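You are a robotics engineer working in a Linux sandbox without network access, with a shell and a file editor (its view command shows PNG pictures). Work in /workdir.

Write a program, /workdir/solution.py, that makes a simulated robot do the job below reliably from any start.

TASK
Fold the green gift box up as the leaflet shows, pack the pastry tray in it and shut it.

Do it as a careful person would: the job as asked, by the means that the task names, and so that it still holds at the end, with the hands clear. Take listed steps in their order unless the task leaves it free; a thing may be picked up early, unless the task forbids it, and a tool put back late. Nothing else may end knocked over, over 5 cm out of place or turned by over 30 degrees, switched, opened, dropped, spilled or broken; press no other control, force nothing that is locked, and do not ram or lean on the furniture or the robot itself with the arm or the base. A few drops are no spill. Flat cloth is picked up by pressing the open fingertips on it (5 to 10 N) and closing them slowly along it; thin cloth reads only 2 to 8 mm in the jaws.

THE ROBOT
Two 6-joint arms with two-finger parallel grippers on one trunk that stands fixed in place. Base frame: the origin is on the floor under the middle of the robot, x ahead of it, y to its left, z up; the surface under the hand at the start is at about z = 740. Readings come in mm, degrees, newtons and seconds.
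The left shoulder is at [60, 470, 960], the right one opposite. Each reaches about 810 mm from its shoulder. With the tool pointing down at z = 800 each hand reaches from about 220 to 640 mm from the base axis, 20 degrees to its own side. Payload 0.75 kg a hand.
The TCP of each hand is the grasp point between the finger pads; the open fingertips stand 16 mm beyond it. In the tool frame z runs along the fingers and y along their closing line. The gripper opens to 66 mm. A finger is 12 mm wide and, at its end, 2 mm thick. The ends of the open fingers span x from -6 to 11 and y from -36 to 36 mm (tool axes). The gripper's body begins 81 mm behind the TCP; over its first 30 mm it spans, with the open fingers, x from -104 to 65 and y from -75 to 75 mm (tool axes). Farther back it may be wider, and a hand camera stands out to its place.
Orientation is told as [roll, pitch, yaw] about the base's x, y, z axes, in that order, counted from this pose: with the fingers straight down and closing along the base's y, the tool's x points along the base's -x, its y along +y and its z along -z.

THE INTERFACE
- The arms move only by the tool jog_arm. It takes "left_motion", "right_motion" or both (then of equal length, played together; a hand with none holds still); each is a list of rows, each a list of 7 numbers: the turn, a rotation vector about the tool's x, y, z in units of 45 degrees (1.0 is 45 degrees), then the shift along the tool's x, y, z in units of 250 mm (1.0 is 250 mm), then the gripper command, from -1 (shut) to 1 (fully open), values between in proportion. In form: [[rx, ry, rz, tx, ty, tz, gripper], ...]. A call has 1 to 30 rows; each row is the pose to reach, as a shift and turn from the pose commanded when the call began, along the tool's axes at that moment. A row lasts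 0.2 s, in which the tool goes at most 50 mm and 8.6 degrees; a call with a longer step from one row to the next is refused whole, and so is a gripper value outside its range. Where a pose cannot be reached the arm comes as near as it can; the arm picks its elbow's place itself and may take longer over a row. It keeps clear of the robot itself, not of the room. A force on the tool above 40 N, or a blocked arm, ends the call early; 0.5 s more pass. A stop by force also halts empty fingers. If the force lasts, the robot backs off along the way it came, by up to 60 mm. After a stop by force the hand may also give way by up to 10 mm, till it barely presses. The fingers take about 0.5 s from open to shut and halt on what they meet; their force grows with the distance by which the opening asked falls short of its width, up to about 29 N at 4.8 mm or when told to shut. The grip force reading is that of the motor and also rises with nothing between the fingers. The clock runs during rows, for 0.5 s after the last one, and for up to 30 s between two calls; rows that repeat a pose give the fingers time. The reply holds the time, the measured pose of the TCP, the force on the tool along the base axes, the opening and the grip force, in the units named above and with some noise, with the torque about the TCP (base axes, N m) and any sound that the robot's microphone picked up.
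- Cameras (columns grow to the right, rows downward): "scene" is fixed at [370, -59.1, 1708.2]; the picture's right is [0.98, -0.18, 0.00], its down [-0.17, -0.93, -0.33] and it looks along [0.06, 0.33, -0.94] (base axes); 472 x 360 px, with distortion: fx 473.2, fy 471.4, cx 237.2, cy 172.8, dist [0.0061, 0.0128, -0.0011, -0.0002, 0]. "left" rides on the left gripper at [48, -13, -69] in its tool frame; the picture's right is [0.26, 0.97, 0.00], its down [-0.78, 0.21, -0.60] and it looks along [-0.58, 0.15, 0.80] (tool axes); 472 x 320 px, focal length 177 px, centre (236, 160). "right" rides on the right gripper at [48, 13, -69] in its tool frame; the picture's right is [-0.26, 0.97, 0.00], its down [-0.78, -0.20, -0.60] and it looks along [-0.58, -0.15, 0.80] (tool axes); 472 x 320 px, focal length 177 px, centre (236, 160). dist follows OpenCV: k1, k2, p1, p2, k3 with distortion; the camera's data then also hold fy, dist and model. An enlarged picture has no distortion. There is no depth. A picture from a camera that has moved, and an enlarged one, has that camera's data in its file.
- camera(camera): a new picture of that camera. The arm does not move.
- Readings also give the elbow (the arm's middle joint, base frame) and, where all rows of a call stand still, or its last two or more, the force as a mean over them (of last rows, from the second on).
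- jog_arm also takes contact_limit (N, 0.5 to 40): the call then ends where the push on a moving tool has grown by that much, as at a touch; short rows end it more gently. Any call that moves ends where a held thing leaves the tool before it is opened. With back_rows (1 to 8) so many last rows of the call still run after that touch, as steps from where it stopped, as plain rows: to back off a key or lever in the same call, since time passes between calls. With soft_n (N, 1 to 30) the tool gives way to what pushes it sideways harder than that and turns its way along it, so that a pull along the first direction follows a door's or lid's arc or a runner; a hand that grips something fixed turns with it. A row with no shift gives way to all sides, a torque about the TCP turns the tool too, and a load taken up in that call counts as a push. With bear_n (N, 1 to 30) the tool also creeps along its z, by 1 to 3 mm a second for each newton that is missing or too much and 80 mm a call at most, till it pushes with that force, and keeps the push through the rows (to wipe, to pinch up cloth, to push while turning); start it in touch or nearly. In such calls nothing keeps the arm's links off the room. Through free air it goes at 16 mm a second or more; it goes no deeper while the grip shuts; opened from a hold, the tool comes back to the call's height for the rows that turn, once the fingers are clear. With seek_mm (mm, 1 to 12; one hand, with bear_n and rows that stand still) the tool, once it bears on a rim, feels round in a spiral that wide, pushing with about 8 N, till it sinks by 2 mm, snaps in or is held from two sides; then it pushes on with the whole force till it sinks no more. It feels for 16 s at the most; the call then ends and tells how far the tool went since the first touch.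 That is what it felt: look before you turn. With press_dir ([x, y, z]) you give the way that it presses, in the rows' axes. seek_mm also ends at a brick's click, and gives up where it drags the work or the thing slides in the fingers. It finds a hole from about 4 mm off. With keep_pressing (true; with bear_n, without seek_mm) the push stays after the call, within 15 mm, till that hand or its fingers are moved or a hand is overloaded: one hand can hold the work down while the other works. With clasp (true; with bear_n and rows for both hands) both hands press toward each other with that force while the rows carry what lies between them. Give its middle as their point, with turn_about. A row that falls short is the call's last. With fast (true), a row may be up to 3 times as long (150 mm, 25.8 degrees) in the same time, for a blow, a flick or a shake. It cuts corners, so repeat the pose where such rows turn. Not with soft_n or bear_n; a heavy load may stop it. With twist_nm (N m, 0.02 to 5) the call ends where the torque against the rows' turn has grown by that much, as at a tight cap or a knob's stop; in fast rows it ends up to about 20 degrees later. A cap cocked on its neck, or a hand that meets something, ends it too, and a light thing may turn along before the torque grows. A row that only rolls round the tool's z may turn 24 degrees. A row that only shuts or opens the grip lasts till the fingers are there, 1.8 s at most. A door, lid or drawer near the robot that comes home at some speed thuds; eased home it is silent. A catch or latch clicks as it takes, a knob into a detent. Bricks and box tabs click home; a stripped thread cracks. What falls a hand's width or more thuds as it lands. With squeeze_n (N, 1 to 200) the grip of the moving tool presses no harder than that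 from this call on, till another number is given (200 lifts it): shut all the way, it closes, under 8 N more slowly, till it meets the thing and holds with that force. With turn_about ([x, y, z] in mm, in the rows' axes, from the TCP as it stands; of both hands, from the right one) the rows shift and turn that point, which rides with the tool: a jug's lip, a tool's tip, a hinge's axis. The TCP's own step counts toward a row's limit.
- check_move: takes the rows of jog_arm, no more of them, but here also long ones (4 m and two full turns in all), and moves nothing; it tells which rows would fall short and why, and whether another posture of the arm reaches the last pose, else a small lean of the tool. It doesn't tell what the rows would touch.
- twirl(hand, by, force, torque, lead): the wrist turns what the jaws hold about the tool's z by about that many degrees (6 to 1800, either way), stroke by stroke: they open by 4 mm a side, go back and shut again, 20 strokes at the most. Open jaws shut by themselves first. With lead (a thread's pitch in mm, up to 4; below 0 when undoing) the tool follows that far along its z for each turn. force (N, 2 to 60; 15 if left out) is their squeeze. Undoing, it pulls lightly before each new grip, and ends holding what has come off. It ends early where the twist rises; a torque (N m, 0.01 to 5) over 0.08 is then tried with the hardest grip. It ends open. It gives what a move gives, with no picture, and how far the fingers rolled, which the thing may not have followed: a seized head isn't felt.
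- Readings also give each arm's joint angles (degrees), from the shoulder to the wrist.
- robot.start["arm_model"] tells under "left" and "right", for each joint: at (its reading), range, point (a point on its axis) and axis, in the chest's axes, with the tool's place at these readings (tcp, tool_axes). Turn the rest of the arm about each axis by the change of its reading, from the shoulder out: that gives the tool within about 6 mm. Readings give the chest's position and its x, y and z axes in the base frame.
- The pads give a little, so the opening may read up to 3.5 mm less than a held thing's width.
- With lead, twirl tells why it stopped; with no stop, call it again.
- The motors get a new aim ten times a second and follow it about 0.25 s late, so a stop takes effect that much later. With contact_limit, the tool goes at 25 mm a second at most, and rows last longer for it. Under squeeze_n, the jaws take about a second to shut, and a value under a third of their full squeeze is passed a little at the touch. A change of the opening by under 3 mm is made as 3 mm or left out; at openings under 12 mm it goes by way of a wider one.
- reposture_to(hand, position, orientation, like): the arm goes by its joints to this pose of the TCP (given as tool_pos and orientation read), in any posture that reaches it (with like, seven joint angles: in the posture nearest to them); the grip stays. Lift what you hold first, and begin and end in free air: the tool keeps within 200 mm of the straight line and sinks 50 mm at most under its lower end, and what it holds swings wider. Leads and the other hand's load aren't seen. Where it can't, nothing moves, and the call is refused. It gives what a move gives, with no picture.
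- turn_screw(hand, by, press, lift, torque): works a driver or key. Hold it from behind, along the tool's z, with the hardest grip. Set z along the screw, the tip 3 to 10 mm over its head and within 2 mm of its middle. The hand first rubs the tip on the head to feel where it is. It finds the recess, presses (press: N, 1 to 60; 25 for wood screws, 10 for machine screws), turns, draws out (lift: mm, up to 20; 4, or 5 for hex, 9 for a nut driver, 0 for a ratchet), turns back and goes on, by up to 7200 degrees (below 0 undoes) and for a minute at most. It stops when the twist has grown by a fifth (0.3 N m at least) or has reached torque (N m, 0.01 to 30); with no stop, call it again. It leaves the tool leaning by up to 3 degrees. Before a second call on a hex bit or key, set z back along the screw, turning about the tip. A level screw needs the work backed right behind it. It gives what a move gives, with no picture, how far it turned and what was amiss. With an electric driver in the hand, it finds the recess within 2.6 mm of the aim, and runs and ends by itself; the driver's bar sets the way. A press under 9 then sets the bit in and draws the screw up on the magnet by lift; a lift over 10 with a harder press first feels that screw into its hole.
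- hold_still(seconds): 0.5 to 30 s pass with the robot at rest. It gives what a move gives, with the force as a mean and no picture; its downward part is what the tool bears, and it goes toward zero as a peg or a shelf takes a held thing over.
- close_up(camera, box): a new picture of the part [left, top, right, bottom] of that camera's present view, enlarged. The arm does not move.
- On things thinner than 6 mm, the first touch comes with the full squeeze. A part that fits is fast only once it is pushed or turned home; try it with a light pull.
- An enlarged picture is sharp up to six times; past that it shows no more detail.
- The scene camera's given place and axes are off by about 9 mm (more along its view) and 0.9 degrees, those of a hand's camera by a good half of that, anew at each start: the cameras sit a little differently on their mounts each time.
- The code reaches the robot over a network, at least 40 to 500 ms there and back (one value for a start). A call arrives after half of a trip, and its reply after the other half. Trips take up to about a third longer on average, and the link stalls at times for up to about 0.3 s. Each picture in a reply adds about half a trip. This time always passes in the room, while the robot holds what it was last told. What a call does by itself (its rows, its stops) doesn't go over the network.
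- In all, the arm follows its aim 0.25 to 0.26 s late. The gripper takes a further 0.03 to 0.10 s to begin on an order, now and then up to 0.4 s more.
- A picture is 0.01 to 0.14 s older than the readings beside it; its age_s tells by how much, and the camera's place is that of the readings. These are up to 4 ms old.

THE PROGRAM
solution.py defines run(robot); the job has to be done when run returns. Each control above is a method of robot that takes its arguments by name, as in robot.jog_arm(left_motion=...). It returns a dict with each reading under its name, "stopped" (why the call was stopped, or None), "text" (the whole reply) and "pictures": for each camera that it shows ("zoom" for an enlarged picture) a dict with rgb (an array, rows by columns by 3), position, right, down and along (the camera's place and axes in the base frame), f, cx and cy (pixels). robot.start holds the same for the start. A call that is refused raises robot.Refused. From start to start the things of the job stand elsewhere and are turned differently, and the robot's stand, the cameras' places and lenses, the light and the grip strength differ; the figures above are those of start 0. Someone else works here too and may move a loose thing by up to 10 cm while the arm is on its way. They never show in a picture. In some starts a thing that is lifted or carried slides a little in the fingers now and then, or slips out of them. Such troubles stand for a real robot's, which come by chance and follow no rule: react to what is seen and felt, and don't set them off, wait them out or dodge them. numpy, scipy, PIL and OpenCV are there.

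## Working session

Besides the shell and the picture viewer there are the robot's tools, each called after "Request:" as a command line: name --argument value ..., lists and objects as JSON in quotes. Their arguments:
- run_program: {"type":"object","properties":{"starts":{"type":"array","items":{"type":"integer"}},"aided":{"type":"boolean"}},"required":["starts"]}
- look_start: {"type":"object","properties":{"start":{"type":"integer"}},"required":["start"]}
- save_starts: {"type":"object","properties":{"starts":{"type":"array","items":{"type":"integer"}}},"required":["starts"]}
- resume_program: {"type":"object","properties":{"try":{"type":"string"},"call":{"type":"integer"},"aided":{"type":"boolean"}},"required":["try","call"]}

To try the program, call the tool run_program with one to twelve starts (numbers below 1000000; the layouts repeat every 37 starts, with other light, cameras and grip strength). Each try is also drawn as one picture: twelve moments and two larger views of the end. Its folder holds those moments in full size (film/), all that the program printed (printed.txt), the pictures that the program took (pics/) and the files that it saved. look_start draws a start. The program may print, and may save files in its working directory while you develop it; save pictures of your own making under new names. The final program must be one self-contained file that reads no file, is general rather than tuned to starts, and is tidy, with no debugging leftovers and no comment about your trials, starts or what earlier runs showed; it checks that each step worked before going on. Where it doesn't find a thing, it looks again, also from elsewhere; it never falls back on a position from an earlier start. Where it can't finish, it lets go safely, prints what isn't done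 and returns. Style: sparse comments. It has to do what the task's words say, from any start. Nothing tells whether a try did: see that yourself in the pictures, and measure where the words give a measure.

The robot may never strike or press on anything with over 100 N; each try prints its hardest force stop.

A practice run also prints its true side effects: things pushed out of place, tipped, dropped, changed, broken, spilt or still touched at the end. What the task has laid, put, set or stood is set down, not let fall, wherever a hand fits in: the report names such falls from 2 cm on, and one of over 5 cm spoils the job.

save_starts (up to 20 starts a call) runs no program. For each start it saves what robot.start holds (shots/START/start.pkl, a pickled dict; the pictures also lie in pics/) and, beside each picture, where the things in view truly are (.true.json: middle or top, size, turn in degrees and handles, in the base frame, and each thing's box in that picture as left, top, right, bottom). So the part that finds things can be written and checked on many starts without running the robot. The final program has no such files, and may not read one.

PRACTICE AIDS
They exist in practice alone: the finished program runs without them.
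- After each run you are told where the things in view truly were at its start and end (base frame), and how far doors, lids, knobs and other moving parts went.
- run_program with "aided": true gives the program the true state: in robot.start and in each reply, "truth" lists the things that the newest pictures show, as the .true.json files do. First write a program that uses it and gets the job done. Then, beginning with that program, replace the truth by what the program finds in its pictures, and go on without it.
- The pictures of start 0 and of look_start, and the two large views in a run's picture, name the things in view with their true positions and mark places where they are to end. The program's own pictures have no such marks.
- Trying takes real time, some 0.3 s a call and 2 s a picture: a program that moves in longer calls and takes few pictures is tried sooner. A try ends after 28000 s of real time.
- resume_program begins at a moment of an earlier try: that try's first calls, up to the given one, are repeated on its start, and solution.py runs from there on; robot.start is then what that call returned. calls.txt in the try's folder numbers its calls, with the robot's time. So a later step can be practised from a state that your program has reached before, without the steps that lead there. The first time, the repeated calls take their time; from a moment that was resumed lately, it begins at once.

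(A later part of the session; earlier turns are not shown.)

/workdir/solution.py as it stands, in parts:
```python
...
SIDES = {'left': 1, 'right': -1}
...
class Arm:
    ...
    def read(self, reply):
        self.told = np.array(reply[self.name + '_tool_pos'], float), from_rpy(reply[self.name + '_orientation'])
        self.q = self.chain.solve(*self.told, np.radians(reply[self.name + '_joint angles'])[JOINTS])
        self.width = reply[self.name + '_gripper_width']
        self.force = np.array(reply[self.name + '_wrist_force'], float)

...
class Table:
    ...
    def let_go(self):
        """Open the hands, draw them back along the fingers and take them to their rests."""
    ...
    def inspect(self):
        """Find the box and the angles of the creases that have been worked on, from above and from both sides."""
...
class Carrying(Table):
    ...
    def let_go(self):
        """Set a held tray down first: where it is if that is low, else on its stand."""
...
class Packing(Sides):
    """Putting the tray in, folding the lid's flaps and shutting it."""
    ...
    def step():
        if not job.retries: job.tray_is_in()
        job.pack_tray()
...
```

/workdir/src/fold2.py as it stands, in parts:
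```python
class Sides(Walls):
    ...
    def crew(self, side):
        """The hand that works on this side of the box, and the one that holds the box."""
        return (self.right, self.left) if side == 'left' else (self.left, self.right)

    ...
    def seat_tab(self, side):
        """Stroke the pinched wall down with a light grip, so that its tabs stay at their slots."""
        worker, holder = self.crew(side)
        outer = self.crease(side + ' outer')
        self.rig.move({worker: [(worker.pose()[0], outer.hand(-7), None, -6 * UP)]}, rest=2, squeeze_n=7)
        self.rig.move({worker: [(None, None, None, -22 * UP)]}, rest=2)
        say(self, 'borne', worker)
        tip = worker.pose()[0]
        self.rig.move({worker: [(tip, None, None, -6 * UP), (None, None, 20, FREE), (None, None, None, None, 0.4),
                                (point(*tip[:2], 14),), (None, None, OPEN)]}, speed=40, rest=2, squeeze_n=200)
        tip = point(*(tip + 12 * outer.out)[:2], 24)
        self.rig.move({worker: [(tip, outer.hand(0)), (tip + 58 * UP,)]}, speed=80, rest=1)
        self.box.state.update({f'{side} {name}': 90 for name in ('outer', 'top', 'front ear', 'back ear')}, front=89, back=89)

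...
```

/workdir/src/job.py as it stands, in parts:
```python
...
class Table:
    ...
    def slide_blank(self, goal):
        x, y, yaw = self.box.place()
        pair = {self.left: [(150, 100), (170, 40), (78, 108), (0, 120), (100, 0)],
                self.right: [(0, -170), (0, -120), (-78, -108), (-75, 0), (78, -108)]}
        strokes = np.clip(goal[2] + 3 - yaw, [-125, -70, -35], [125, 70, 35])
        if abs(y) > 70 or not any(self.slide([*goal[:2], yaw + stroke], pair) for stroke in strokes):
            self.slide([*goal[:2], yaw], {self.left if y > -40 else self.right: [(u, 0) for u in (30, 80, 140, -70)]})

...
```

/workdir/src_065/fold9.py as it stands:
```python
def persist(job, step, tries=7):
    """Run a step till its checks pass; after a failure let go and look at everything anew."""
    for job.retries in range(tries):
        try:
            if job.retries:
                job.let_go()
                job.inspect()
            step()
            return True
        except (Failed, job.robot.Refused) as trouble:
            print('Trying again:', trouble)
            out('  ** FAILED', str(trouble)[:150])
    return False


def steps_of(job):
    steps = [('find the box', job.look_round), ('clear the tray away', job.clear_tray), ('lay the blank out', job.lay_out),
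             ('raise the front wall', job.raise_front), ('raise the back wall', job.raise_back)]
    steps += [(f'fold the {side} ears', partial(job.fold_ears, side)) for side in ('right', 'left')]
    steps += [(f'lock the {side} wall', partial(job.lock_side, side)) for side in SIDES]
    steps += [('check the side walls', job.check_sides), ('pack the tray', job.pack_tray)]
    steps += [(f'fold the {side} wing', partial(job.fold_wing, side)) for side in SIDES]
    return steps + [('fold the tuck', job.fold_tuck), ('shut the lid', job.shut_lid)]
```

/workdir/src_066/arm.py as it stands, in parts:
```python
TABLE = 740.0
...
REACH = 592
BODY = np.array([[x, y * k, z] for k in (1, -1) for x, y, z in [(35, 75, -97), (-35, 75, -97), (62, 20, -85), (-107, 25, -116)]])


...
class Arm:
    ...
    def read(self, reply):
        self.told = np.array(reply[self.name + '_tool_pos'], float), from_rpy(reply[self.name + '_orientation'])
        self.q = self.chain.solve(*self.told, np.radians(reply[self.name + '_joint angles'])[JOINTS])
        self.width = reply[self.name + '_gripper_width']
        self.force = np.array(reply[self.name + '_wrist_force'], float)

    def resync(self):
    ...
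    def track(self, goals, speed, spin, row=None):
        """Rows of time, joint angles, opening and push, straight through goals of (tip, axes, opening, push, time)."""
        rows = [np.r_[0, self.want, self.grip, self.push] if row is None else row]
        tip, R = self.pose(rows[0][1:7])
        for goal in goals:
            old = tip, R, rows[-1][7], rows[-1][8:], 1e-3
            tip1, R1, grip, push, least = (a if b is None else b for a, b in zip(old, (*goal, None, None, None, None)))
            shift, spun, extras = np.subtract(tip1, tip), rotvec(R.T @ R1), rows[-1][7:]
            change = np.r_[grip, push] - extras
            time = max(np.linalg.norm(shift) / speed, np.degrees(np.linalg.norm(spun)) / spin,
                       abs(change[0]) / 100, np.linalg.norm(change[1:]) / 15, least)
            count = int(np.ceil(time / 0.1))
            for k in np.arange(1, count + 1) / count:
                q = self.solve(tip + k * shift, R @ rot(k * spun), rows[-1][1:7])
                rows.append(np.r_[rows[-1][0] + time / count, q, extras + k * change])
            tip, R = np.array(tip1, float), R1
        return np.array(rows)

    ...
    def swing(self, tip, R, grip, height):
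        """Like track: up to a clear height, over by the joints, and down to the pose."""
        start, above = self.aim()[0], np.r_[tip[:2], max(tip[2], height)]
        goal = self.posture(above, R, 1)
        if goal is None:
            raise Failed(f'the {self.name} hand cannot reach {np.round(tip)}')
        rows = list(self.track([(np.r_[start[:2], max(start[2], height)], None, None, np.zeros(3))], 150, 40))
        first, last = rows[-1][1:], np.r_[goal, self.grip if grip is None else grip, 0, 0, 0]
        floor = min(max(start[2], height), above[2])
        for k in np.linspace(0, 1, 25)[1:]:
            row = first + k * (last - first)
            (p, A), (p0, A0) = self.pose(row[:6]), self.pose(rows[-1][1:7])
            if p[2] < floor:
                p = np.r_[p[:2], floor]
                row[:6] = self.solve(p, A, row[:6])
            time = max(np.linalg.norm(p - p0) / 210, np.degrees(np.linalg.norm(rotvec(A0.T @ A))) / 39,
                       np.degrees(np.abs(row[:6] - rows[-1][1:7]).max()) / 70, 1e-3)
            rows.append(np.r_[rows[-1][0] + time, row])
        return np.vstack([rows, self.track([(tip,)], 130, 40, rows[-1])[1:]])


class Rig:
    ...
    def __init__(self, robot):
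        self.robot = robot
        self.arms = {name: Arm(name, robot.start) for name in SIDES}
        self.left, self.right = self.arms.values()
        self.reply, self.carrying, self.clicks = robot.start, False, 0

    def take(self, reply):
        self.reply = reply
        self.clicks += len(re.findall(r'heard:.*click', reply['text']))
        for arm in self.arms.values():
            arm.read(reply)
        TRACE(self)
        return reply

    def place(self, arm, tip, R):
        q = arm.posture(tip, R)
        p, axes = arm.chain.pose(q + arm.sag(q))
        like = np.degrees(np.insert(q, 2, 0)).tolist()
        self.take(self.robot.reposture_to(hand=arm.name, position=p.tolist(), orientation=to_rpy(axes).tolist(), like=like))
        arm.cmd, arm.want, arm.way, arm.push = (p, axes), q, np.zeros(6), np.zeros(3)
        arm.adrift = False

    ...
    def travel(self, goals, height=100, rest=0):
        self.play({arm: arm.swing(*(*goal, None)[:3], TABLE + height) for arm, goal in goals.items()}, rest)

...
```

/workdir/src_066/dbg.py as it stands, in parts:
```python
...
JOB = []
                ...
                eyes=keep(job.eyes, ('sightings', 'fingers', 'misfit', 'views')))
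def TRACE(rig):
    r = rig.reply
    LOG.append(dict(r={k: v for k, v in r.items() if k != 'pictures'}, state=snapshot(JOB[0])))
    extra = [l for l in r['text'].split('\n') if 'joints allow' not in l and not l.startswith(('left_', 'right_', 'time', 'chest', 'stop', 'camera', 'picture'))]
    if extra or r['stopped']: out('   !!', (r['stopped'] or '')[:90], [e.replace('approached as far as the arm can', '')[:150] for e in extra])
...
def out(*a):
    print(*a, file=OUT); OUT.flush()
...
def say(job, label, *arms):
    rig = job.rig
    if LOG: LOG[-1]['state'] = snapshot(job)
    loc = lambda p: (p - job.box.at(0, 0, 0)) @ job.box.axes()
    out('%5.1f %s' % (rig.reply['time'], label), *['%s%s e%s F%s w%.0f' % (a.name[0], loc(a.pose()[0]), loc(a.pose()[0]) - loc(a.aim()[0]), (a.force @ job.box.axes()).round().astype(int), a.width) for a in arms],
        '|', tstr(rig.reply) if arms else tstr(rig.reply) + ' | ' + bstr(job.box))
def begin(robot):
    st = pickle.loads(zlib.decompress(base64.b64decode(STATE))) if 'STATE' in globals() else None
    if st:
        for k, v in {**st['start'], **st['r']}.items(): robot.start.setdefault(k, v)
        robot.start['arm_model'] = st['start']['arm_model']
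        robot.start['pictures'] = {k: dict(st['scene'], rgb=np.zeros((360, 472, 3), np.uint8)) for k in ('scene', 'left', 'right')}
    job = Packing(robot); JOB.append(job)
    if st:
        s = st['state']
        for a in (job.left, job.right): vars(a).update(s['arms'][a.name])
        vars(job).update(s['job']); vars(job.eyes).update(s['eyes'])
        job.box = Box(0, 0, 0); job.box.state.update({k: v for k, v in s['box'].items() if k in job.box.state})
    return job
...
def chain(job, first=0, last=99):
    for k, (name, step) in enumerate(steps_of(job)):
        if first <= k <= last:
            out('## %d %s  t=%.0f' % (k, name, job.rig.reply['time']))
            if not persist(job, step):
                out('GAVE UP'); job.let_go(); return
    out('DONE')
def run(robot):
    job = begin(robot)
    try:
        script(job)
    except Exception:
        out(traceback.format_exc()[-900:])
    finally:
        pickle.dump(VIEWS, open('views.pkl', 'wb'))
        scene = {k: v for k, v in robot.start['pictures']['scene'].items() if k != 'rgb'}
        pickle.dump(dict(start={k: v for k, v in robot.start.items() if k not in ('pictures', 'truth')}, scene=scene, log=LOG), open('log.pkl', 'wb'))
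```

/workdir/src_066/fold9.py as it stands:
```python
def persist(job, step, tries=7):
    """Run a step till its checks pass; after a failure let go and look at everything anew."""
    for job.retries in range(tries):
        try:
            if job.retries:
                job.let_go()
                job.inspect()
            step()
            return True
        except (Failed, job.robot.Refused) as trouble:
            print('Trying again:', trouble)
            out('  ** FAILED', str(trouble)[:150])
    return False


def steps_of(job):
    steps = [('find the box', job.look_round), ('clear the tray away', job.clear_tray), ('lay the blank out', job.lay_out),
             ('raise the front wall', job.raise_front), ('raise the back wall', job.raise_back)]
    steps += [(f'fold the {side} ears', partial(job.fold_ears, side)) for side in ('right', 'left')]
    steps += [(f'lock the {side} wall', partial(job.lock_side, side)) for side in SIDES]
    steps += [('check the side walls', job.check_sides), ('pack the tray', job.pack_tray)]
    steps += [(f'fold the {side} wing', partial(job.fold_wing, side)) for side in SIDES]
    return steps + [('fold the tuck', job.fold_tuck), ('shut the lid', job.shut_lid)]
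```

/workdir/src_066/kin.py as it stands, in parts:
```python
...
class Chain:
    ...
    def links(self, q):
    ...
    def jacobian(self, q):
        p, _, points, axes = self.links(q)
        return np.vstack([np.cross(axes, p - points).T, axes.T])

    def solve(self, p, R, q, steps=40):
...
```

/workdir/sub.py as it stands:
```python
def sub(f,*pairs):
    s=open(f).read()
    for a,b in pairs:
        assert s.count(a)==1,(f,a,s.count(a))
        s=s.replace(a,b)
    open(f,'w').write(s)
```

Request:
resume_program --try "066_start2077" --call 264 --aided true

```text
start 2077: the program ran to its end; ended at 570 s after 55 calls; force stops 0; side effects: none; picture: runs/074_start2077/film.png
truly, at the start (base frame, mm): green gift box middle [323.0, 24.0, 741.0], turned -82.0 degrees; pastry tray middle [472.0, -222.0, 754.0], turned -6.0 degrees; green gift box inside top [327.0, 25.0, 743.0], turned -82.0 degrees; green gift box left outer wall middle [306.0, 139.0, 741.0], turned to -0.0 degrees (shut 90.0, open 0.0); green gift box left back ear middle [384.0, 142.0, 741.0], turned to 0.0 degrees (shut 90.0, open 0.0); green gift box left wall top middle [302.0, 170.0, 741.0], turned to -0.0 degrees (shut 90.0, open 0.0); green gift box back wall middle [401.0, 36.0, 741.0], turned to -0.0 degrees (shut 90.0, open 0.0); green gift box left inner wall middle [297.0, 199.0, 741.0], turned to -0.0 degrees (shut 90.0, open 0.0); green gift box left front ear middle [230.0, 119.0, 741.0], turned to -0.0 degrees (shut 90.0, open 0.0); green gift box front wall middle [245.0, 13.0, 741.0], turned to 0.0 degrees (shut 90.0, open 0.0); green gift box left lid wing middle [464.0, 143.0, 741.0], turned to 0.0 degrees (shut 90.0, open 0.0);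 green gift box lid middle [477.0, 47.0, 741.0], turned to -0.0 degrees (shut 90.0, open 0.0); green gift box right inner wall middle [348.0, -151.0, 741.0], turned to -0.0 degrees (shut 90.0, open 0.0); green gift box right wall top middle [344.0, -121.0, 741.0], turned to -0.0 degrees (shut 90.0, open 0.0); green gift box right back ear middle [415.0, -71.0, 741.0], turned to 0.0 degrees (shut 90.0, open 0.0); green gift box right outer wall middle [339.0, -90.0, 741.0], turned to -0.0 degrees (shut 90.0, open 0.0)
truly, at the end (base frame, mm): green gift box middle [388.0, -1.0, 741.0], turned 91.0 degrees; pastry tray middle [388.0, -3.0, 757.0], turned 91.0 degrees; green gift box inside top [384.0, -1.0, 743.0], turned 91.0 degrees; green gift box right lid wing middle [296.0, 95.0, 829.0], turned to 0.3 degrees (shut 90.0, open 0.0); green gift box left lid wing middle [298.0, -99.0, 829.0], turned to 0.2 degrees (shut 90.0, open 0.0); green gift box right wall top middle [387.0, 84.0, 796.0], turned to 94.9 degrees (shut 90.0, open 0.0); green gift box left wall top middle [389.0, -86.0, 796.0], turned to 94.4 degrees (shut 90.0, open 0.0); green gift box right outer wall middle [387.0, 88.0, 769.0], turned to 89.5 degrees (shut 90.0, open 0.0); green gift box left outer wall middle [389.0, -89.0, 769.0], turned to 89.5 degrees (shut 90.0, open 0.0); green gift box right inner wall middle [387.0, 81.0, 769.0], turned to 84.3 degrees (shut 90.0, open 0.0); green gift box left inner wall middle [389.0, -82.0, 769.0], turned to 84.8 degrees (shut 90.0, open 0.0)
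truly, parts that move: green gift box left outer wall turns from 90 (shut) to 0 (open) degrees: -0 at the start, -0.1 to 90.4 on the way, 89.5 at the end; green gift box left back ear turns from 90 (shut) to 0 (open) degrees: 0 at the start, -73.6 to 149.6 on the way, 89.4 at the end; green gift box left wall top turns from 90 (shut) to 0 (open) degrees: -0 at the start, -0 to 94.9 on the way, 94.4 at the end; green gift box back wall turns from 90 (shut) to 0 (open) degrees: -0 at the start, -0 to 161.1 on the way, 89.3 at the end; green gift box left inner wall turns from 90 (shut) to 0 (open) degrees: -0 at the start, -0 to 104.3 on the way, 84.8 at the end; green gift box left front ear turns from 90 (shut) to 0 (open) degrees: -0 at the start, -36.2 to 160.1 on the way, 89.4 at the end; green gift box front wall turns from 90 (shut) to 0 (open) degrees: 0 at the start, 0 to 148.9 on the way, 89.6 at the end; green gift box left lid wing turns from 90 (shut) to 0 (open) degrees: 0 at the start, 0 to 0.2 on the way, 0.2 at the end
Trying again: the box is not as it was expected
```

```bash
cd /workdir && r=$(ls -d runs/* | tail -1); ./sl $(basename $r) | cut -c1-200
```

```text
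/workdir/runs/074_start2077
470.7 look 0.55 0.00 | box 347,222,742 y197 t0 tray 382,66,754 y91 t0 F=89 B=89 lid=-50 tuck=2 | est 376.8,3.5 y180.7 F=89 B=89 lid=-49 tuck=3
  ** FAILED the box is not as it was expected
484.8 located | box 347,222,742 y197 t0 tray 382,66,754 y91 t0 F=89 B=89 lid=-50 tuck=2 | est 345.1,223.3 y196.3 F=89 B=89 lid=-49 tuck=3
494.3 look 0.92 0.92 | box 347,222,742 y197 t0 tray 382,66,754 y91 t0 F=89 B=89 lid=-50 tuck=2 | est 345.3,222.4 y196.2 F=89 B=89 lid=-49 tuck=2
504.0 look 0.82 0.82 | box 347,222,742 y197 t0 tray 382,66,754 y91 t0 F=89 B=89 lid=-50 tuck=2 | est 345.1,223.2 y196.2 F=89 B=89 lid=-49 tuck=2
512.9 turned l[-34.4 196.4  39. ] e[-1.1  1.1  3. ] F[  7 -14   1] w2 | box 386,-2,745 y181 t1 tray 397,-156,754 y91 t0 F=90 B=89 lid=-50 tuck=2
518.5 located | box 386,-1,742 y181 t0 tray 397,-156,754 y91 t0 | est 381.3,-0.7 y180.2 F=89 B=89 lid=-49 tuck=2
523.4 look 0.90 0.90 | box 386,-1,742 y181 t0 tray 397,-156,754 y91 t0 F=90 B=89 lid=-50 tuck=2 | est 380.5,-0.3 y180.7 F=89 B=89 lid=-49 tuck=3
   floor 1.00 rim 1.00
   tray [ 390. -156.   90.] 0.77333444
   tray [ 391. -155.   90.] 0.73820287
   tray [ 391. -155.   90.] 0.72130275
540.4 at tray r[ -9.3 153.9  15.8] e[-0.6 -0.9  0.8] F[-1  0  3] w66 | box 386,-1,742 y181 t0 tray 397,-156,754 y91 t0 F=90 B=89 lid=-50
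543.3 gripped r[ -9.1 154.2  14.5] e[-0.4 -0.6 -0.5] F[-3 -3  7] w55 | box 386,-1,742 y181 t0 tray 398,-157,754 y91 t0 F=90 B=89 lid=-50
547.0 look 0.97 0.97 | box 386,-1,742 y181 t0 tray 389,-200,772 y92 t0 F=90 B=89 lid=-50 tuck=2 | est 382.8,-0.3 y180.5 F=89 B=89 lid=-50 tuck=3
   tray [ 381.9 -198.6   91. ] 0.6775196
547.0 over box 1.0 r[  2.2 198.   32.2] e[-1.4  3.  -2.9] F[-3 -2  1] w55 | box 386,-1,742 y181 t0 tray 389,-200,772 y92 t0 F=90 B=89 lid=-50 tuck=2
554.0 set down r[ 2.5  0.4 17. ] e[0.5 1.4 1.9] F[ 8 12  4] w55 | box 386,-1,741 y181 t0 tray 388,-3,757 y91 t0 F=90 B=89 lid=-50
565.0 look 0.89 0.89 | box 388,-1,741 y181 t0 tray 388,-3,757 y91 t0 F=90 B=89 lid=-50 tuck=2 | est 380.7,0.4 y180.3 F=89 B=89 lid=-48 tuck=2
   floor 0.00 rim 1.00
569.7 aside 1.0 r[ 50.6 429.6 232.8] e[-2.5 -0.5  2.8] F[-7 -2  1] w63 | box 388,-1,741 y181 t0 tray 388,-3,757 y91 t0
True
```

```bash
cd /workdir && cat src/kin.py src/fing.py; cat mk.sh; which pyflakes ruff pylint; python3 -c "import pyflakes" 
```

```text
import re
from contextlib import suppress
from functools import partial
from itertools import product

import cv2
import numpy as np
from scipy.spatial.transform import Rotation

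DOWN = np.diag([-1.0, 1.0, -1.0])
JOINTS = [0, 1, 3, 4, 5, 6]


def rot(v):
    return Rotation.from_rotvec(v).as_matrix()


def rotvec(R):
    return Rotation.from_matrix(R).as_rotvec()


def turn(axis, degrees):
    return rot(np.radians(degrees) * unit(axis))


def unit(v):
    v = np.asarray(v, float)
    return v / np.linalg.norm(v)


def from_rpy(angles):
    return Rotation.from_euler('xyz', angles, degrees=True).as_matrix() @ DOWN


def to_rpy(R):
    return Rotation.from_matrix(R @ DOWN).as_euler('xyz', degrees=True)


class Chain:
    """Forward and inverse kinematics of one arm, in the base frame."""

    def __init__(self, model, chest):
        self.at = np.radians(model['at'])[JOINTS]
        self.range = np.radians(model['range'])[JOINTS]
        self.points = np.array(model['point'])[JOINTS] + chest
        self.axes = np.array([unit(model['axis'][j]) for j in JOINTS])
        self.tcp = np.array(model['tcp']) + chest
        self.tool = Rotation.from_matrix(np.array(model['tool_axes']).T).as_matrix()
        self.skew = [np.cross(np.eye(3), a) for a in self.axes]

    def links(self, q):
        R, t, points, axes = np.eye(3), np.zeros(3), [], []
        for p, a, K, d in zip(self.points, self.axes, self.skew, q - self.at):
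            points.append(R @ p + t)
            axes.append(R @ a)
            step = np.eye(3) + np.sin(d) * K + (1 - np.cos(d)) * K @ K
            t = t + R @ (p - step @ p)
            R = R @ step
        return R @ self.tcp + t, R @ self.tool, np.array(points), np.array(axes)

    def pose(self, q):
        return self.links(q)[:2]

    def jacobian(self, q):
        p, _, points, axes = self.links(q)
        return np.vstack([np.cross(axes, p - points).T, axes.T])

    def solve(self, p, R, q, steps=40):
        q = np.array(q, float)
        scale = np.array([1, 1, 1, 200, 200, 200.0])
        for _ in range(steps):
            tcp, tool, points, axes = self.links(q)
            error = np.r_[p - tcp, rotvec(R @ tool.T)] * scale
            if np.abs(error).max() < 0.005:
                break
            J = np.vstack([np.cross(axes, tcp - points).T, axes.T]) * scale[:, None]
            step = np.linalg.solve(J.T @ J + 4 * np.eye(6), J.T @ error)
            q += step * min(1, 0.35 / np.abs(step).max())
        return q
MOUNT = {side: (np.array([48.5, -13.0 * s, -69.0]),
                Rotation.from_matrix(np.array([[0.256 * s, 0.967, 0], [-0.7755, 0.205 * s, -0.597],
                                               [-0.577, 0.153 * s, 0.802]]).T).as_matrix())
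         for side, s in SIDES.items()}
FINGER = np.array([[14.5, 6.0, 0.0], [8.4, 0.0, 16.4], [-1.8, 0.0, 16.4], [-8.5, 0.0, 0.0]])


def finger_points(width, sign):
    return (FINGER + [0, width / 2, 0]) * [1, sign, 1]


def finger_corners(view, hand, width, sign):
    """Pixels of the two corners of one fingertip in its own hand's camera, or None."""
    guess = view.project(finger_points(width, sign), MOUNT[hand])
    shade = np.log(cv2.GaussianBlur(view.rgb[..., 1], (0, 0), 0.6) + 10)
    share = np.linspace(0.15, 0.85, 12)[:, None]
    sides = []
    for a, b in zip(guess, guess[1:]):
        normal = unit(b - a) @ [[0, 1], [-1, 0]] * sign
        sides.append((a + share * (b - a), normal))
    shifts = np.mgrid[-24:25, -24:25].reshape(2, -1).T[:, None]
    contrast = sum(np.minimum(view.sample(shade, shifts + points + 3 * normal)
                              - view.sample(shade, shifts + points - 3 * normal), 0.8).mean(1) for points, normal in sides)
    if contrast.max() < 1.2:
        return None
    lines, steps = [], np.arange(-5, 5.1, 0.25)
    for points, normal in sides:
        points = points + shifts[contrast.argmax()]
        for _ in range(2):
            profile = view.sample(view.rgb[..., 1], points[:, None] + steps[:, None] * normal)
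            low, high = profile[:, :5].mean(1, keepdims=True), profile[:, -5:].mean(1, keepdims=True)
            gap = 5.125 - 0.25 * np.clip((profile - low) / np.maximum(high - low, 1), 0, 1).sum(1)
            index = np.arange(len(gap)) - 5.5
            slope = np.median((gap[6:] - gap[:6]) / 6)
            points = points + (np.median(gap - slope * index) + slope * index)[:, None] * normal
        lines.append(np.cross([*points[0], 1], [*points[-1], 1]))
    corners = np.array([np.cross(a, b) for a, b in zip(lines, lines[1:])])
    corners = corners[:, :2] / corners[:, 2:]
    return corners if np.linalg.norm(np.diff(corners - guess[1:3], axis=0)) < 4.5 else None
#!/bin/bash
cd /workdir; for f in kin model see fing arm eyes tray job $(ls src | grep -o '^fold[a-z0-9]*') dbg "$@"; do cat src/$f.py; echo; echo; done > solution.py; python3 -m py_compile solution.pywhich: no pyflakes in (/usr/local/sbin:/usr/local/bin:/usr/sbin:/usr/bin:/sbin:/bin)
which: no ruff in (/usr/local/sbin:/usr/local/bin:/usr/sbin:/usr/bin:/sbin:/bin)
which: no pylint in (/usr/local/sbin:/usr/local/bin:/usr/sbin:/usr/bin:/sbin:/bin)
Traceback (most recent call last):
  File "<string>", line 1, in <module>
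    import pyflakes
ModuleNotFoundError: No module named 'pyflakes'
```

```bash
cd /workdir && python3 - <<'E'
from sub import sub
sub('src/kin.py',('''    def jacobian(self, q):
        p, _, points, axes = self.links(q)
        return np.vstack([np.cross(axes, p - points).T, axes.T])

''',''),("def solve(self, p, R, q, steps=40):","def solve(self, p, R, q):"),("range(steps)","range(40)"))
open('src/fold9.py','w').write('''def persist(job, name, step):
    """Run a step till its checks pass; after a failure let go and look at everything anew."""
    for job.retries in range(7):
        try:
            if job.retries:
                job.let_go()
                job.inspect()
            step()
            return True
        except (Failed, job.robot.Refused, ValueError) as trouble:
            print(f'Could not {name} yet: {trouble}')
            out('  ** FAILED', str(trouble)[:150])
    return False


def steps_of(job):
    steps = [('find the box', job.look_round), ('clear the tray away', job.clear_tray), ('lay the blank out', job.lay_out),
             ('raise the front wall', job.raise_front), ('raise the back wall', job.raise_back)]
    steps += [(f'fold the {side} ears', partial(job.fold_ears, side)) for side in ('right', 'left')]
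    steps += [(f'lock the {side} wall', partial(job.lock_side, side)) for side in SIDES]
    steps += [('check the side walls', job.check_sides), ('pack the tray', job.pack_tray)]
    steps += [(f'fold the {side} wing', partial(job.fold_wing, side)) for side in SIDES]
    return steps + [('fold the tuck', job.fold_tuck), ('shut the lid', job.shut_lid)]
''')
sub('src/dbg.py',("persist(job, step)","persist(job, name, step)"))
open('src/final.py','w').write('''def run(robot):
    job = Packing(robot)
    steps = steps_of(job)
    while steps and persist(job, *steps[0]):
        steps.pop(0)
    if steps:
        with suppress(Failed, robot.Refused):
            job.let_go()
        print('Not done:', ', '.join(name for name, _ in steps))
    else:
        print('The box is folded, packed and shut.')
''')
open('mkfinal.py','w').write('''import re, ast
HEAD=\'\'\'"""Fold the gift box, pack the pastry tray in it and shut it.

A jointed model of the box is fitted to the green outline in the pictures, and the cameras and arms are
calibrated on the flat blank. One hand holds the box while the other folds. Units: mm, degrees, newtons.
"""
\'\'\'
parts=[]
for f in 'kin model see fing arm eyes tray job fold1 fold2 fold3 fold9 final'.split():
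    lines=[l for l in open(f'src/{f}.py').read().strip().split('\\n') if not re.match(r'\\s*(say\\(|out\\(|TRACE\\(|keep_views\\(|self\\.misfit)',l)]
    parts.append('\\n'.join(lines))
text=HEAD+'\\n\\n\\n'.join(parts)+'\\n'
open('solution.py','w').write(text)
tree=ast.parse(text)
words=re.findall(r'\\w+',text)
for n in ast.walk(tree):
    if isinstance(n,(ast.FunctionDef,ast.ClassDef)) and words.count(n.name)<2 and n.name not in('run','__init__'): print('unused def',n.name)
    if isinstance(n,ast.FunctionDef):
        st={x.id for x in ast.walk(n) if isinstance(x,ast.Name) and isinstance(x.ctx,ast.Store)}|{a.arg for a in n.args.args}
        ld={x.id for x in ast.walk(n) if isinstance(x,ast.Name) and isinstance(x.ctx,ast.Load)}
        if st-ld-{'_','self'}: print('unused local',n.name,st-ld-{'_','self'})
import builtins
defined={x.id for x in ast.walk(tree) if isinstance(x,ast.Name) and isinstance(x.ctx,ast.Store)}|{a.arg for a in ast.walk(tree) if isinstance(a,ast.arg)}|{n.name for n in ast.walk(tree) if isinstance(n,(ast.FunctionDef,ast.ClassDef,ast.ExceptHandler))}|{(a.asname or a.name) for a in ast.walk(tree) if isinstance(a,ast.alias)}|set(dir(builtins))
print('undefined',{x.id for x in ast.walk(tree) if isinstance(x,ast.Name)}-defined)
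for n in tree.body:
    if isinstance(n,ast.Assign):
        for x in ast.walk(n.targets[0]):
            if isinstance(x,ast.Name) and words.count(x.id)<2: print('unused const',x.id)
at=[x for x in ast.walk(tree) if isinstance(x,ast.Attribute)]
print('unused attrs',{x.attr for x in at if isinstance(x.ctx,ast.Store)}-{x.attr for x in at if isinstance(x.ctx,ast.Load)})
print(text.count('\\n'),'lines; longest',max(map(len,text.split('\\n'))),'; over 130:',sum(len(l)>130 for l in text.split('\\n')))
exec(compile(text,'solution','exec'),{})
''')
E
python3 mkfinal.py; grep -nE '.{131,}' solution.py | cut -c1-170
```

```text
unused local slide_blank {'x'}
unused local seat_tab {'holder'}
undefined set()
unused const BODY
unused attrs {'reply', 'force'}
1654 lines; longest 148 ; over 130: 13
722:    a, b, _ = (np.dstack([*np.meshgrid(steps, steps, indexing='ij'), 0 * np.outer(steps, steps)]) @ turn(UP, yaw)).transpose(2, 0, 1)
837:            if arm not in goals and all(arm.posture(np.r_[tip[:2], z], R) is not None for z in (tip[2], max(tip[2], TABLE + 100))):
900:        self.rig.travel({arm: (np.r_[tip[:2], max(tip[2], TABLE + height)], R, grip) for arm, (tip, R, grip) in goals.items()}, height, 1)
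1242:            self.hold(holder, (146, 0, CARD), hand_axes(leaning(-112, 40), Y), worker, crease.finger(crease.at(60, 0) + 25 * UP, 10), 75)
1256:        self.rig.move({worker: [tuck.finger(tuck.at(TUCK + 9, 0) + UP, 50, 40), tuck.finger(tuck.at(TUCK - 6, 0) + UP / 2, 50, 40)]}, speed=40)
1257:        self.rig.move({worker: [back.finger(on_tuck(*pose) - 2 * UP, 50, 40) for pose in [(0, 0, 14, 8), (4, 10, 26, 14), (9, 24, 40, 22)]]
1270:        self.rig.move({worker: [(on_lid(wall0, lid0, 84), back.hand(90 - lid0)), (None, None, None, None, 0.4), (None, None, 0)]}, speed=80, rest=2)
1274:            return on_lid(wall, lid, 84), back.hand(90 - lid), 0, -np.interp(wall, [23, 70, 130, 150], [1, 5, 5, 10]) * back.along(lid)
1302:        back = UP + np.interp(angle, [20, 110], [1, out]) * self.outward(side) + np.interp(angle, [70, 130], [0, forth]) * crease.up
1319:            self.rig.move({worker: [self.ear_goal(side, wall, a) for a in (0, 20, 40, 60, 80, 100, 120, 135, 148)]}, speed=60, rest=15)
1445:        card = lambda us, vs, height: view.sample(view.green, view.project([[self.box.at(u, v, height) for u in us] for v in vs])) > 0.1
1473:        self.rig.move({arm: [over(180, 70), over(-slid, 70), (*over(-slid, 62), None, None, 0.4), (*over(-slid, 15), None, None, 0.8)]})
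1610:        self.rig.move({worker: [goal(70, 27, 0, 45), goal(80, 22, 0, 50), goal(90, 18, 0, 50), (None, None, None, -8 * UP)]}, speed=40, rest=20)
```

```bash
cd /workdir && python3 d5.py 360 0 90 > d5_before.txt 2>&1; tail -3 d5_before.txt | cut -c1-200; cp -r src src_074; python3 - <<'E'
import ast,re
from sub import sub
F='tip axes grip push time'.split()
for f in 'job fold1 fold2 fold3'.split():
    p=f'src/{f}.py'; text=open(p).read(); lines=text.split('\n'); edits=[]
    tree=ast.parse(text)
    skip={id(n.value) for n in ast.walk(tree) if isinstance(n,ast.Assign) and isinstance(n.targets[0],ast.Tuple)}
    for n in ast.walk(tree):
        isnone=lambda e:isinstance(e,ast.Constant) and e.value is None
        if isinstance(n,ast.Tuple) and id(n) not in skip and any(map(isnone,n.elts)):
            seg=ast.get_source_segment(text,n)
            if n.lineno!=n.end_lineno or seg[0]!='(': print('manual',f,n.lineno,seg); continue
            args=[];k=0;named=False
            for e in n.elts:
                s=ast.get_source_segment(text,e)
                if isnone(e): named=True
                else: args.append(f'{F[k]}={s}' if named else s)
                k+=2 if isinstance(e,ast.Starred) else 1
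            new='Goal('+', '.join(args)+')'
            if any(isinstance(e,ast.Starred) for e in n.elts): print(seg,'->',new)
            edits.append((n.lineno-1,n.col_offset,n.end_col_offset,new))
    for l,a,b,new in sorted(edits,reverse=True): lines[l]=lines[l][:a]+new+lines[l][b:]
    open(p,'w').write('\n'.join(lines))
sub('src/kin.py',("import re\n","import re\nfrom collections import namedtuple\n"))
sub('src/arm.py',
("BODY = np.array([[x, y * k, z] for k in (1, -1) for x, y, z in [(35, 75, -97), (-35, 75, -97), (62, 20, -85), (-107, 25, -116)]])\n",
 "\n# A waypoint of the fingertips; what is left out stays as it is.\nGoal = namedtuple('Goal', 'tip axes grip push time', defaults=[None] * 5)\n"),
("        self.force = np.array(reply[self.name + '_wrist_force'], float)\n",""),
('"""Rows of time, joint angles, opening and push, straight through goals of (tip, axes, opening, push, time)."""','"""Rows of time, joint angles, opening and push, straight through the goals."""'),
("zip(old, (*goal, None, None, None, None))","zip(old, Goal(*goal))"),
("[(np.r_[start[:2], max(start[2], height)], None, None, np.zeros(3))]","[Goal(np.r_[start[:2], max(start[2], height)], push=np.zeros(3))]"),
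("arm.swing(*(*goal, None)[:3], TABLE + height)","arm.swing(*Goal(*goal)[:3], TABLE + height)"),
("self.reply, self.carrying, self.clicks = robot.start, False, 0","self.carrying, self.clicks = False, 0"),
("        self.reply = reply\n",""),("TRACE(self)","TRACE(self, reply)"))
sub('src/dbg.py',("def TRACE(rig):\n    r = rig.reply","def TRACE(rig, r):\n    rig.reply = r"),
("(a.force @ job.box.axes())","(np.array(rig.reply[a.name + '_wrist_force']) @ job.box.axes())"),
("job = Packing(robot); JOB.append(job)","job = Packing(robot); JOB.append(job); job.rig.reply = robot.start"))
sub('src/job.py',("        x, y, yaw = self.box.place()\n        pair","        _, y, yaw = self.box.place()\n        pair"))
sub('src/fold2.py',('''at their slots."""
        worker, holder = self.crew(side)''','''at their slots."""
        worker = self.crew(side)[0]'''))
E
grep -n 'None' src/fold*.py src/job.py | grep -v ' is None\| is not None' | cut -c1-170; python3 mkfinal.py; grep -cE '.{121,}' solution.py
```

```text
324.0 half shut | r q4 26 reach 513 lim 27(j1) low 106 | hands 80 rail/rail
325.0 tuck in | r q4 57 reach 549 lim 15(j1) low 73 | hands 76 f+/f-
331.9 pressed | r q4 41 reach 549 lim 15(j1) low 73 | hands 70 rail/cam
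manual fold1 98 (crease.at(np.interp(a, [20, 70], [52, 44]), a, 3.3), None, None,
                          np.interp(a, [0, 20, 130, 150], [1, 3, 5, 10]) * crease.along(a + 90))
(*over(-slid, 62), None, None, 0.4) -> Goal(*over(-slid, 62), time=0.4)
(*over(-slid, 15), None, None, 0.8) -> Goal(*over(-slid, 15), time=0.8)
src/fold1.py:98:        goal = lambda a: (crease.at(np.interp(a, [20, 70], [52, 44]), a, 3.3), None, None,
src/fold2.py:106:        def goal(wall, fold, radius, lean=None, width=None):
src/fold3.py:159:        def goal(angle, depth, lean=0, width=OPEN, tuck=None):
src/job.py:32:        self.box, self.tray, self.loose, self.clicked, self.retries = Box(350, 100, 0), None, [], [], 0
src/job.py:52:                self.rig.move({arm: [(tip, R, OPEN if arm.width > 1.5 else None, FREE)]}, rest=2, squeeze_n=200)
src/job.py:108:        best, state = 0.55, None
src/job.py:173:        return None
src/job.py:183:        if None in paths.values():
undefined set()
unused attrs set()
1655 lines; longest 143 ; over 130: 11
33
```

```bash
cd /workdir && grep -nE '.{121,}' src/{kin,model,see,fing,arm,eyes,tray,job,fold1,fold2,fold3,fold9}.py | sed 's/^src\///'
```

```text
see.py:101:    near, far = (view.sample(mask, pixels[:, None] + np.array([k, 2 * k])[:, None] * normals[:, None]) for k in (1.8, -1.8))
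see.py:133:            return np.concatenate([((view.project(rim_points(frames, pose[0])[0][index], pose) - pixels) * normals).sum(1)
fing.py:23:                              - view.sample(shade, shifts + points - 3 * normal), 0.8).mean(1) for points, normal in sides)
arm.py:181:        self.take(self.robot.reposture_to(hand=arm.name, position=p.tolist(), orientation=to_rpy(axes).tolist(), like=like))
eyes.py:73:            view = View(self.robot.close_up(camera='scene', box=np.r_[middle - half, middle + half].tolist())['pictures']['zoom'])
eyes.py:134:        arms[0].errors, arms[1].errors, self.errors, self.places = x[:15], x[15:30], x[30:36], x[36:].reshape(-1, 3).tolist()
tray.py:7:    a, b, _ = (np.dstack([*np.meshgrid(steps, steps, indexing='ij'), 0 * np.outer(steps, steps)]) @ turn(UP, yaw)).transpose(2, 0, 1)
tray.py:32:            (np.abs(total(shade ** 2, mask) - s * s / n) + 0.002 * n) * (np.abs(total(known, pattern ** 2) - p * p / n) + 1))
job.py:68:            if arm not in goals and all(arm.posture(np.r_[tip[:2], z], R) is not None for z in (tip[2], max(tip[2], TABLE + 100))):
job.py:134:        self.rig.travel({arm: (np.r_[tip[:2], max(tip[2], TABLE + height)], R, grip) for arm, (tip, R, grip) in goals.items()}, height, 1)
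job.py:267:                R = hand_axes(leaning(toward, lean) + np.interp(tip[0], [210, 295], [0.45, 0]) * X, sign * turn(UP, place[2]) @ Y)
job.py:349:            goals = [(arm.aim()[0] * (1 - k) + k * (tip + 18 * UP), turn(UP, k * angle) @ arm.aim()[1]) for k in (0.5, 1)]
fold1.py:64:        self.rig.move({worker: [(*edge(0), force(0, -3), 0.3), (*edge(0), force(0, 0), 0.3), (*edge(3), force(3, heft / 3), 0.6)]
fold1.py:104:        self.rig.move({worker: [goal(130), goal(110), Goal(goal(85)[0], push=FREE), (crease.at(110, 45),)]}, speed=80, rest=1)
fold1.py:131:            self.hold(holder, (146, 0, CARD), hand_axes(leaning(-112, 40), Y), worker, crease.finger(crease.at(60, 0) + 25 * UP, 10), 75)
fold1.py:144:        on_tuck = lambda wall, lid, flap, depth: back.at(WALL, wall) + LID * back.along(lid) + (TUCK - depth) * back.along(flap)
fold1.py:145:        self.rig.move({worker: [tuck.finger(tuck.at(TUCK + 9, 0) + UP, 50, 40), tuck.finger(tuck.at(TUCK - 6, 0) + UP / 2, 50, 40)]}, speed=40)
fold1.py:146:        self.rig.move({worker: [back.finger(on_tuck(*pose) - 2 * UP, 50, 40) for pose in [(0, 0, 14, 8), (4, 10, 26, 14), (9, 24, 40, 22)]]
fold1.py:160:        self.rig.move({worker: [(on_lid(wall0, lid0, 84), back.hand(90 - lid0)), Goal(time=0.4), Goal(grip=0)]}, speed=80, rest=2)
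fold1.py:165:            return on_lid(wall, lid, 84), back.hand(90 - lid), 0, -np.interp(wall, [23, 70, 130, 150], [1, 5, 5, 10]) * back.along(lid)
fold1.py:174:        self.rig.move({worker: [(on_lid(90, 60, 84), back.hand(30)), Goal(grip=40), (on_lid(90, 60, 175),)]}, speed=90, rest=1)
fold2.py:14:        back = UP + np.interp(angle, [20, 110], [1, out]) * self.outward(side) + np.interp(angle, [70, 130], [0, forth]) * crease.up
fold2.py:29:                self.hold(holder, (-12, -40 * SIDES[side], CARD), self.crease(side + ' outer').hand(-20), worker, outside, 85)
fold2.py:31:            self.rig.move({worker: [self.ear_goal(side, wall, a) for a in (0, 20, 40, 60, 80, 100, 120, 135, 148)]}, speed=60, rest=15)
fold2.py:116:        stages = [(0, 18, 45, 50, 0), (12, 25, 38, 50, 0), (30, 35, 33, 52, 25), (50, 50, 34, 55, 48), (65, 70, 35, 55, 58),
fold2.py:121:        self.rig.move({worker: [goal(90, 160, 47), (outer.at(11, 90, -3.4), outer.hand(-4), 0, -6 * UP)]}, speed=30, rest=4)
fold2.py:139:        self.box.state.update({f'{side} {name}': 90 for name in ('outer', 'top', 'front ear', 'back ear')}, front=89, back=89)
fold3.py:11:        card = lambda us, vs, height: view.sample(view.green, view.project([[self.box.at(u, v, height) for u in us] for v in vs])) > 0.1
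fold3.py:41:        self.rig.move({arm: [over(180, 70), over(-slid, 70), Goal(*over(-slid, 62), time=0.4), Goal(*over(-slid, 15), time=0.8)]})
fold3.py:116:            R = self.oblique(lid.along(angle + tuck), lid.along(angle + tuck + 90), 'left', np.interp(tuck, [0, 80], [0.45, 0.9]))
fold3.py:164:                lean, width, push = angle - 90 + tuck / 2, np.linalg.norm(front - rear), np.interp(tuck, [65, 110], [0, 3.5])
fold3.py:183:        self.rig.move({worker: [goal(70, 27, 0, 45), goal(80, 22, 0, 50), goal(90, 18, 0, 50), Goal(push=-8 * UP)]}, speed=40, rest=20)
fold9.py:17:    steps = [('find the box', job.look_round), ('clear the tray away', job.clear_tray), ('lay the blank out', job.lay_out),
```

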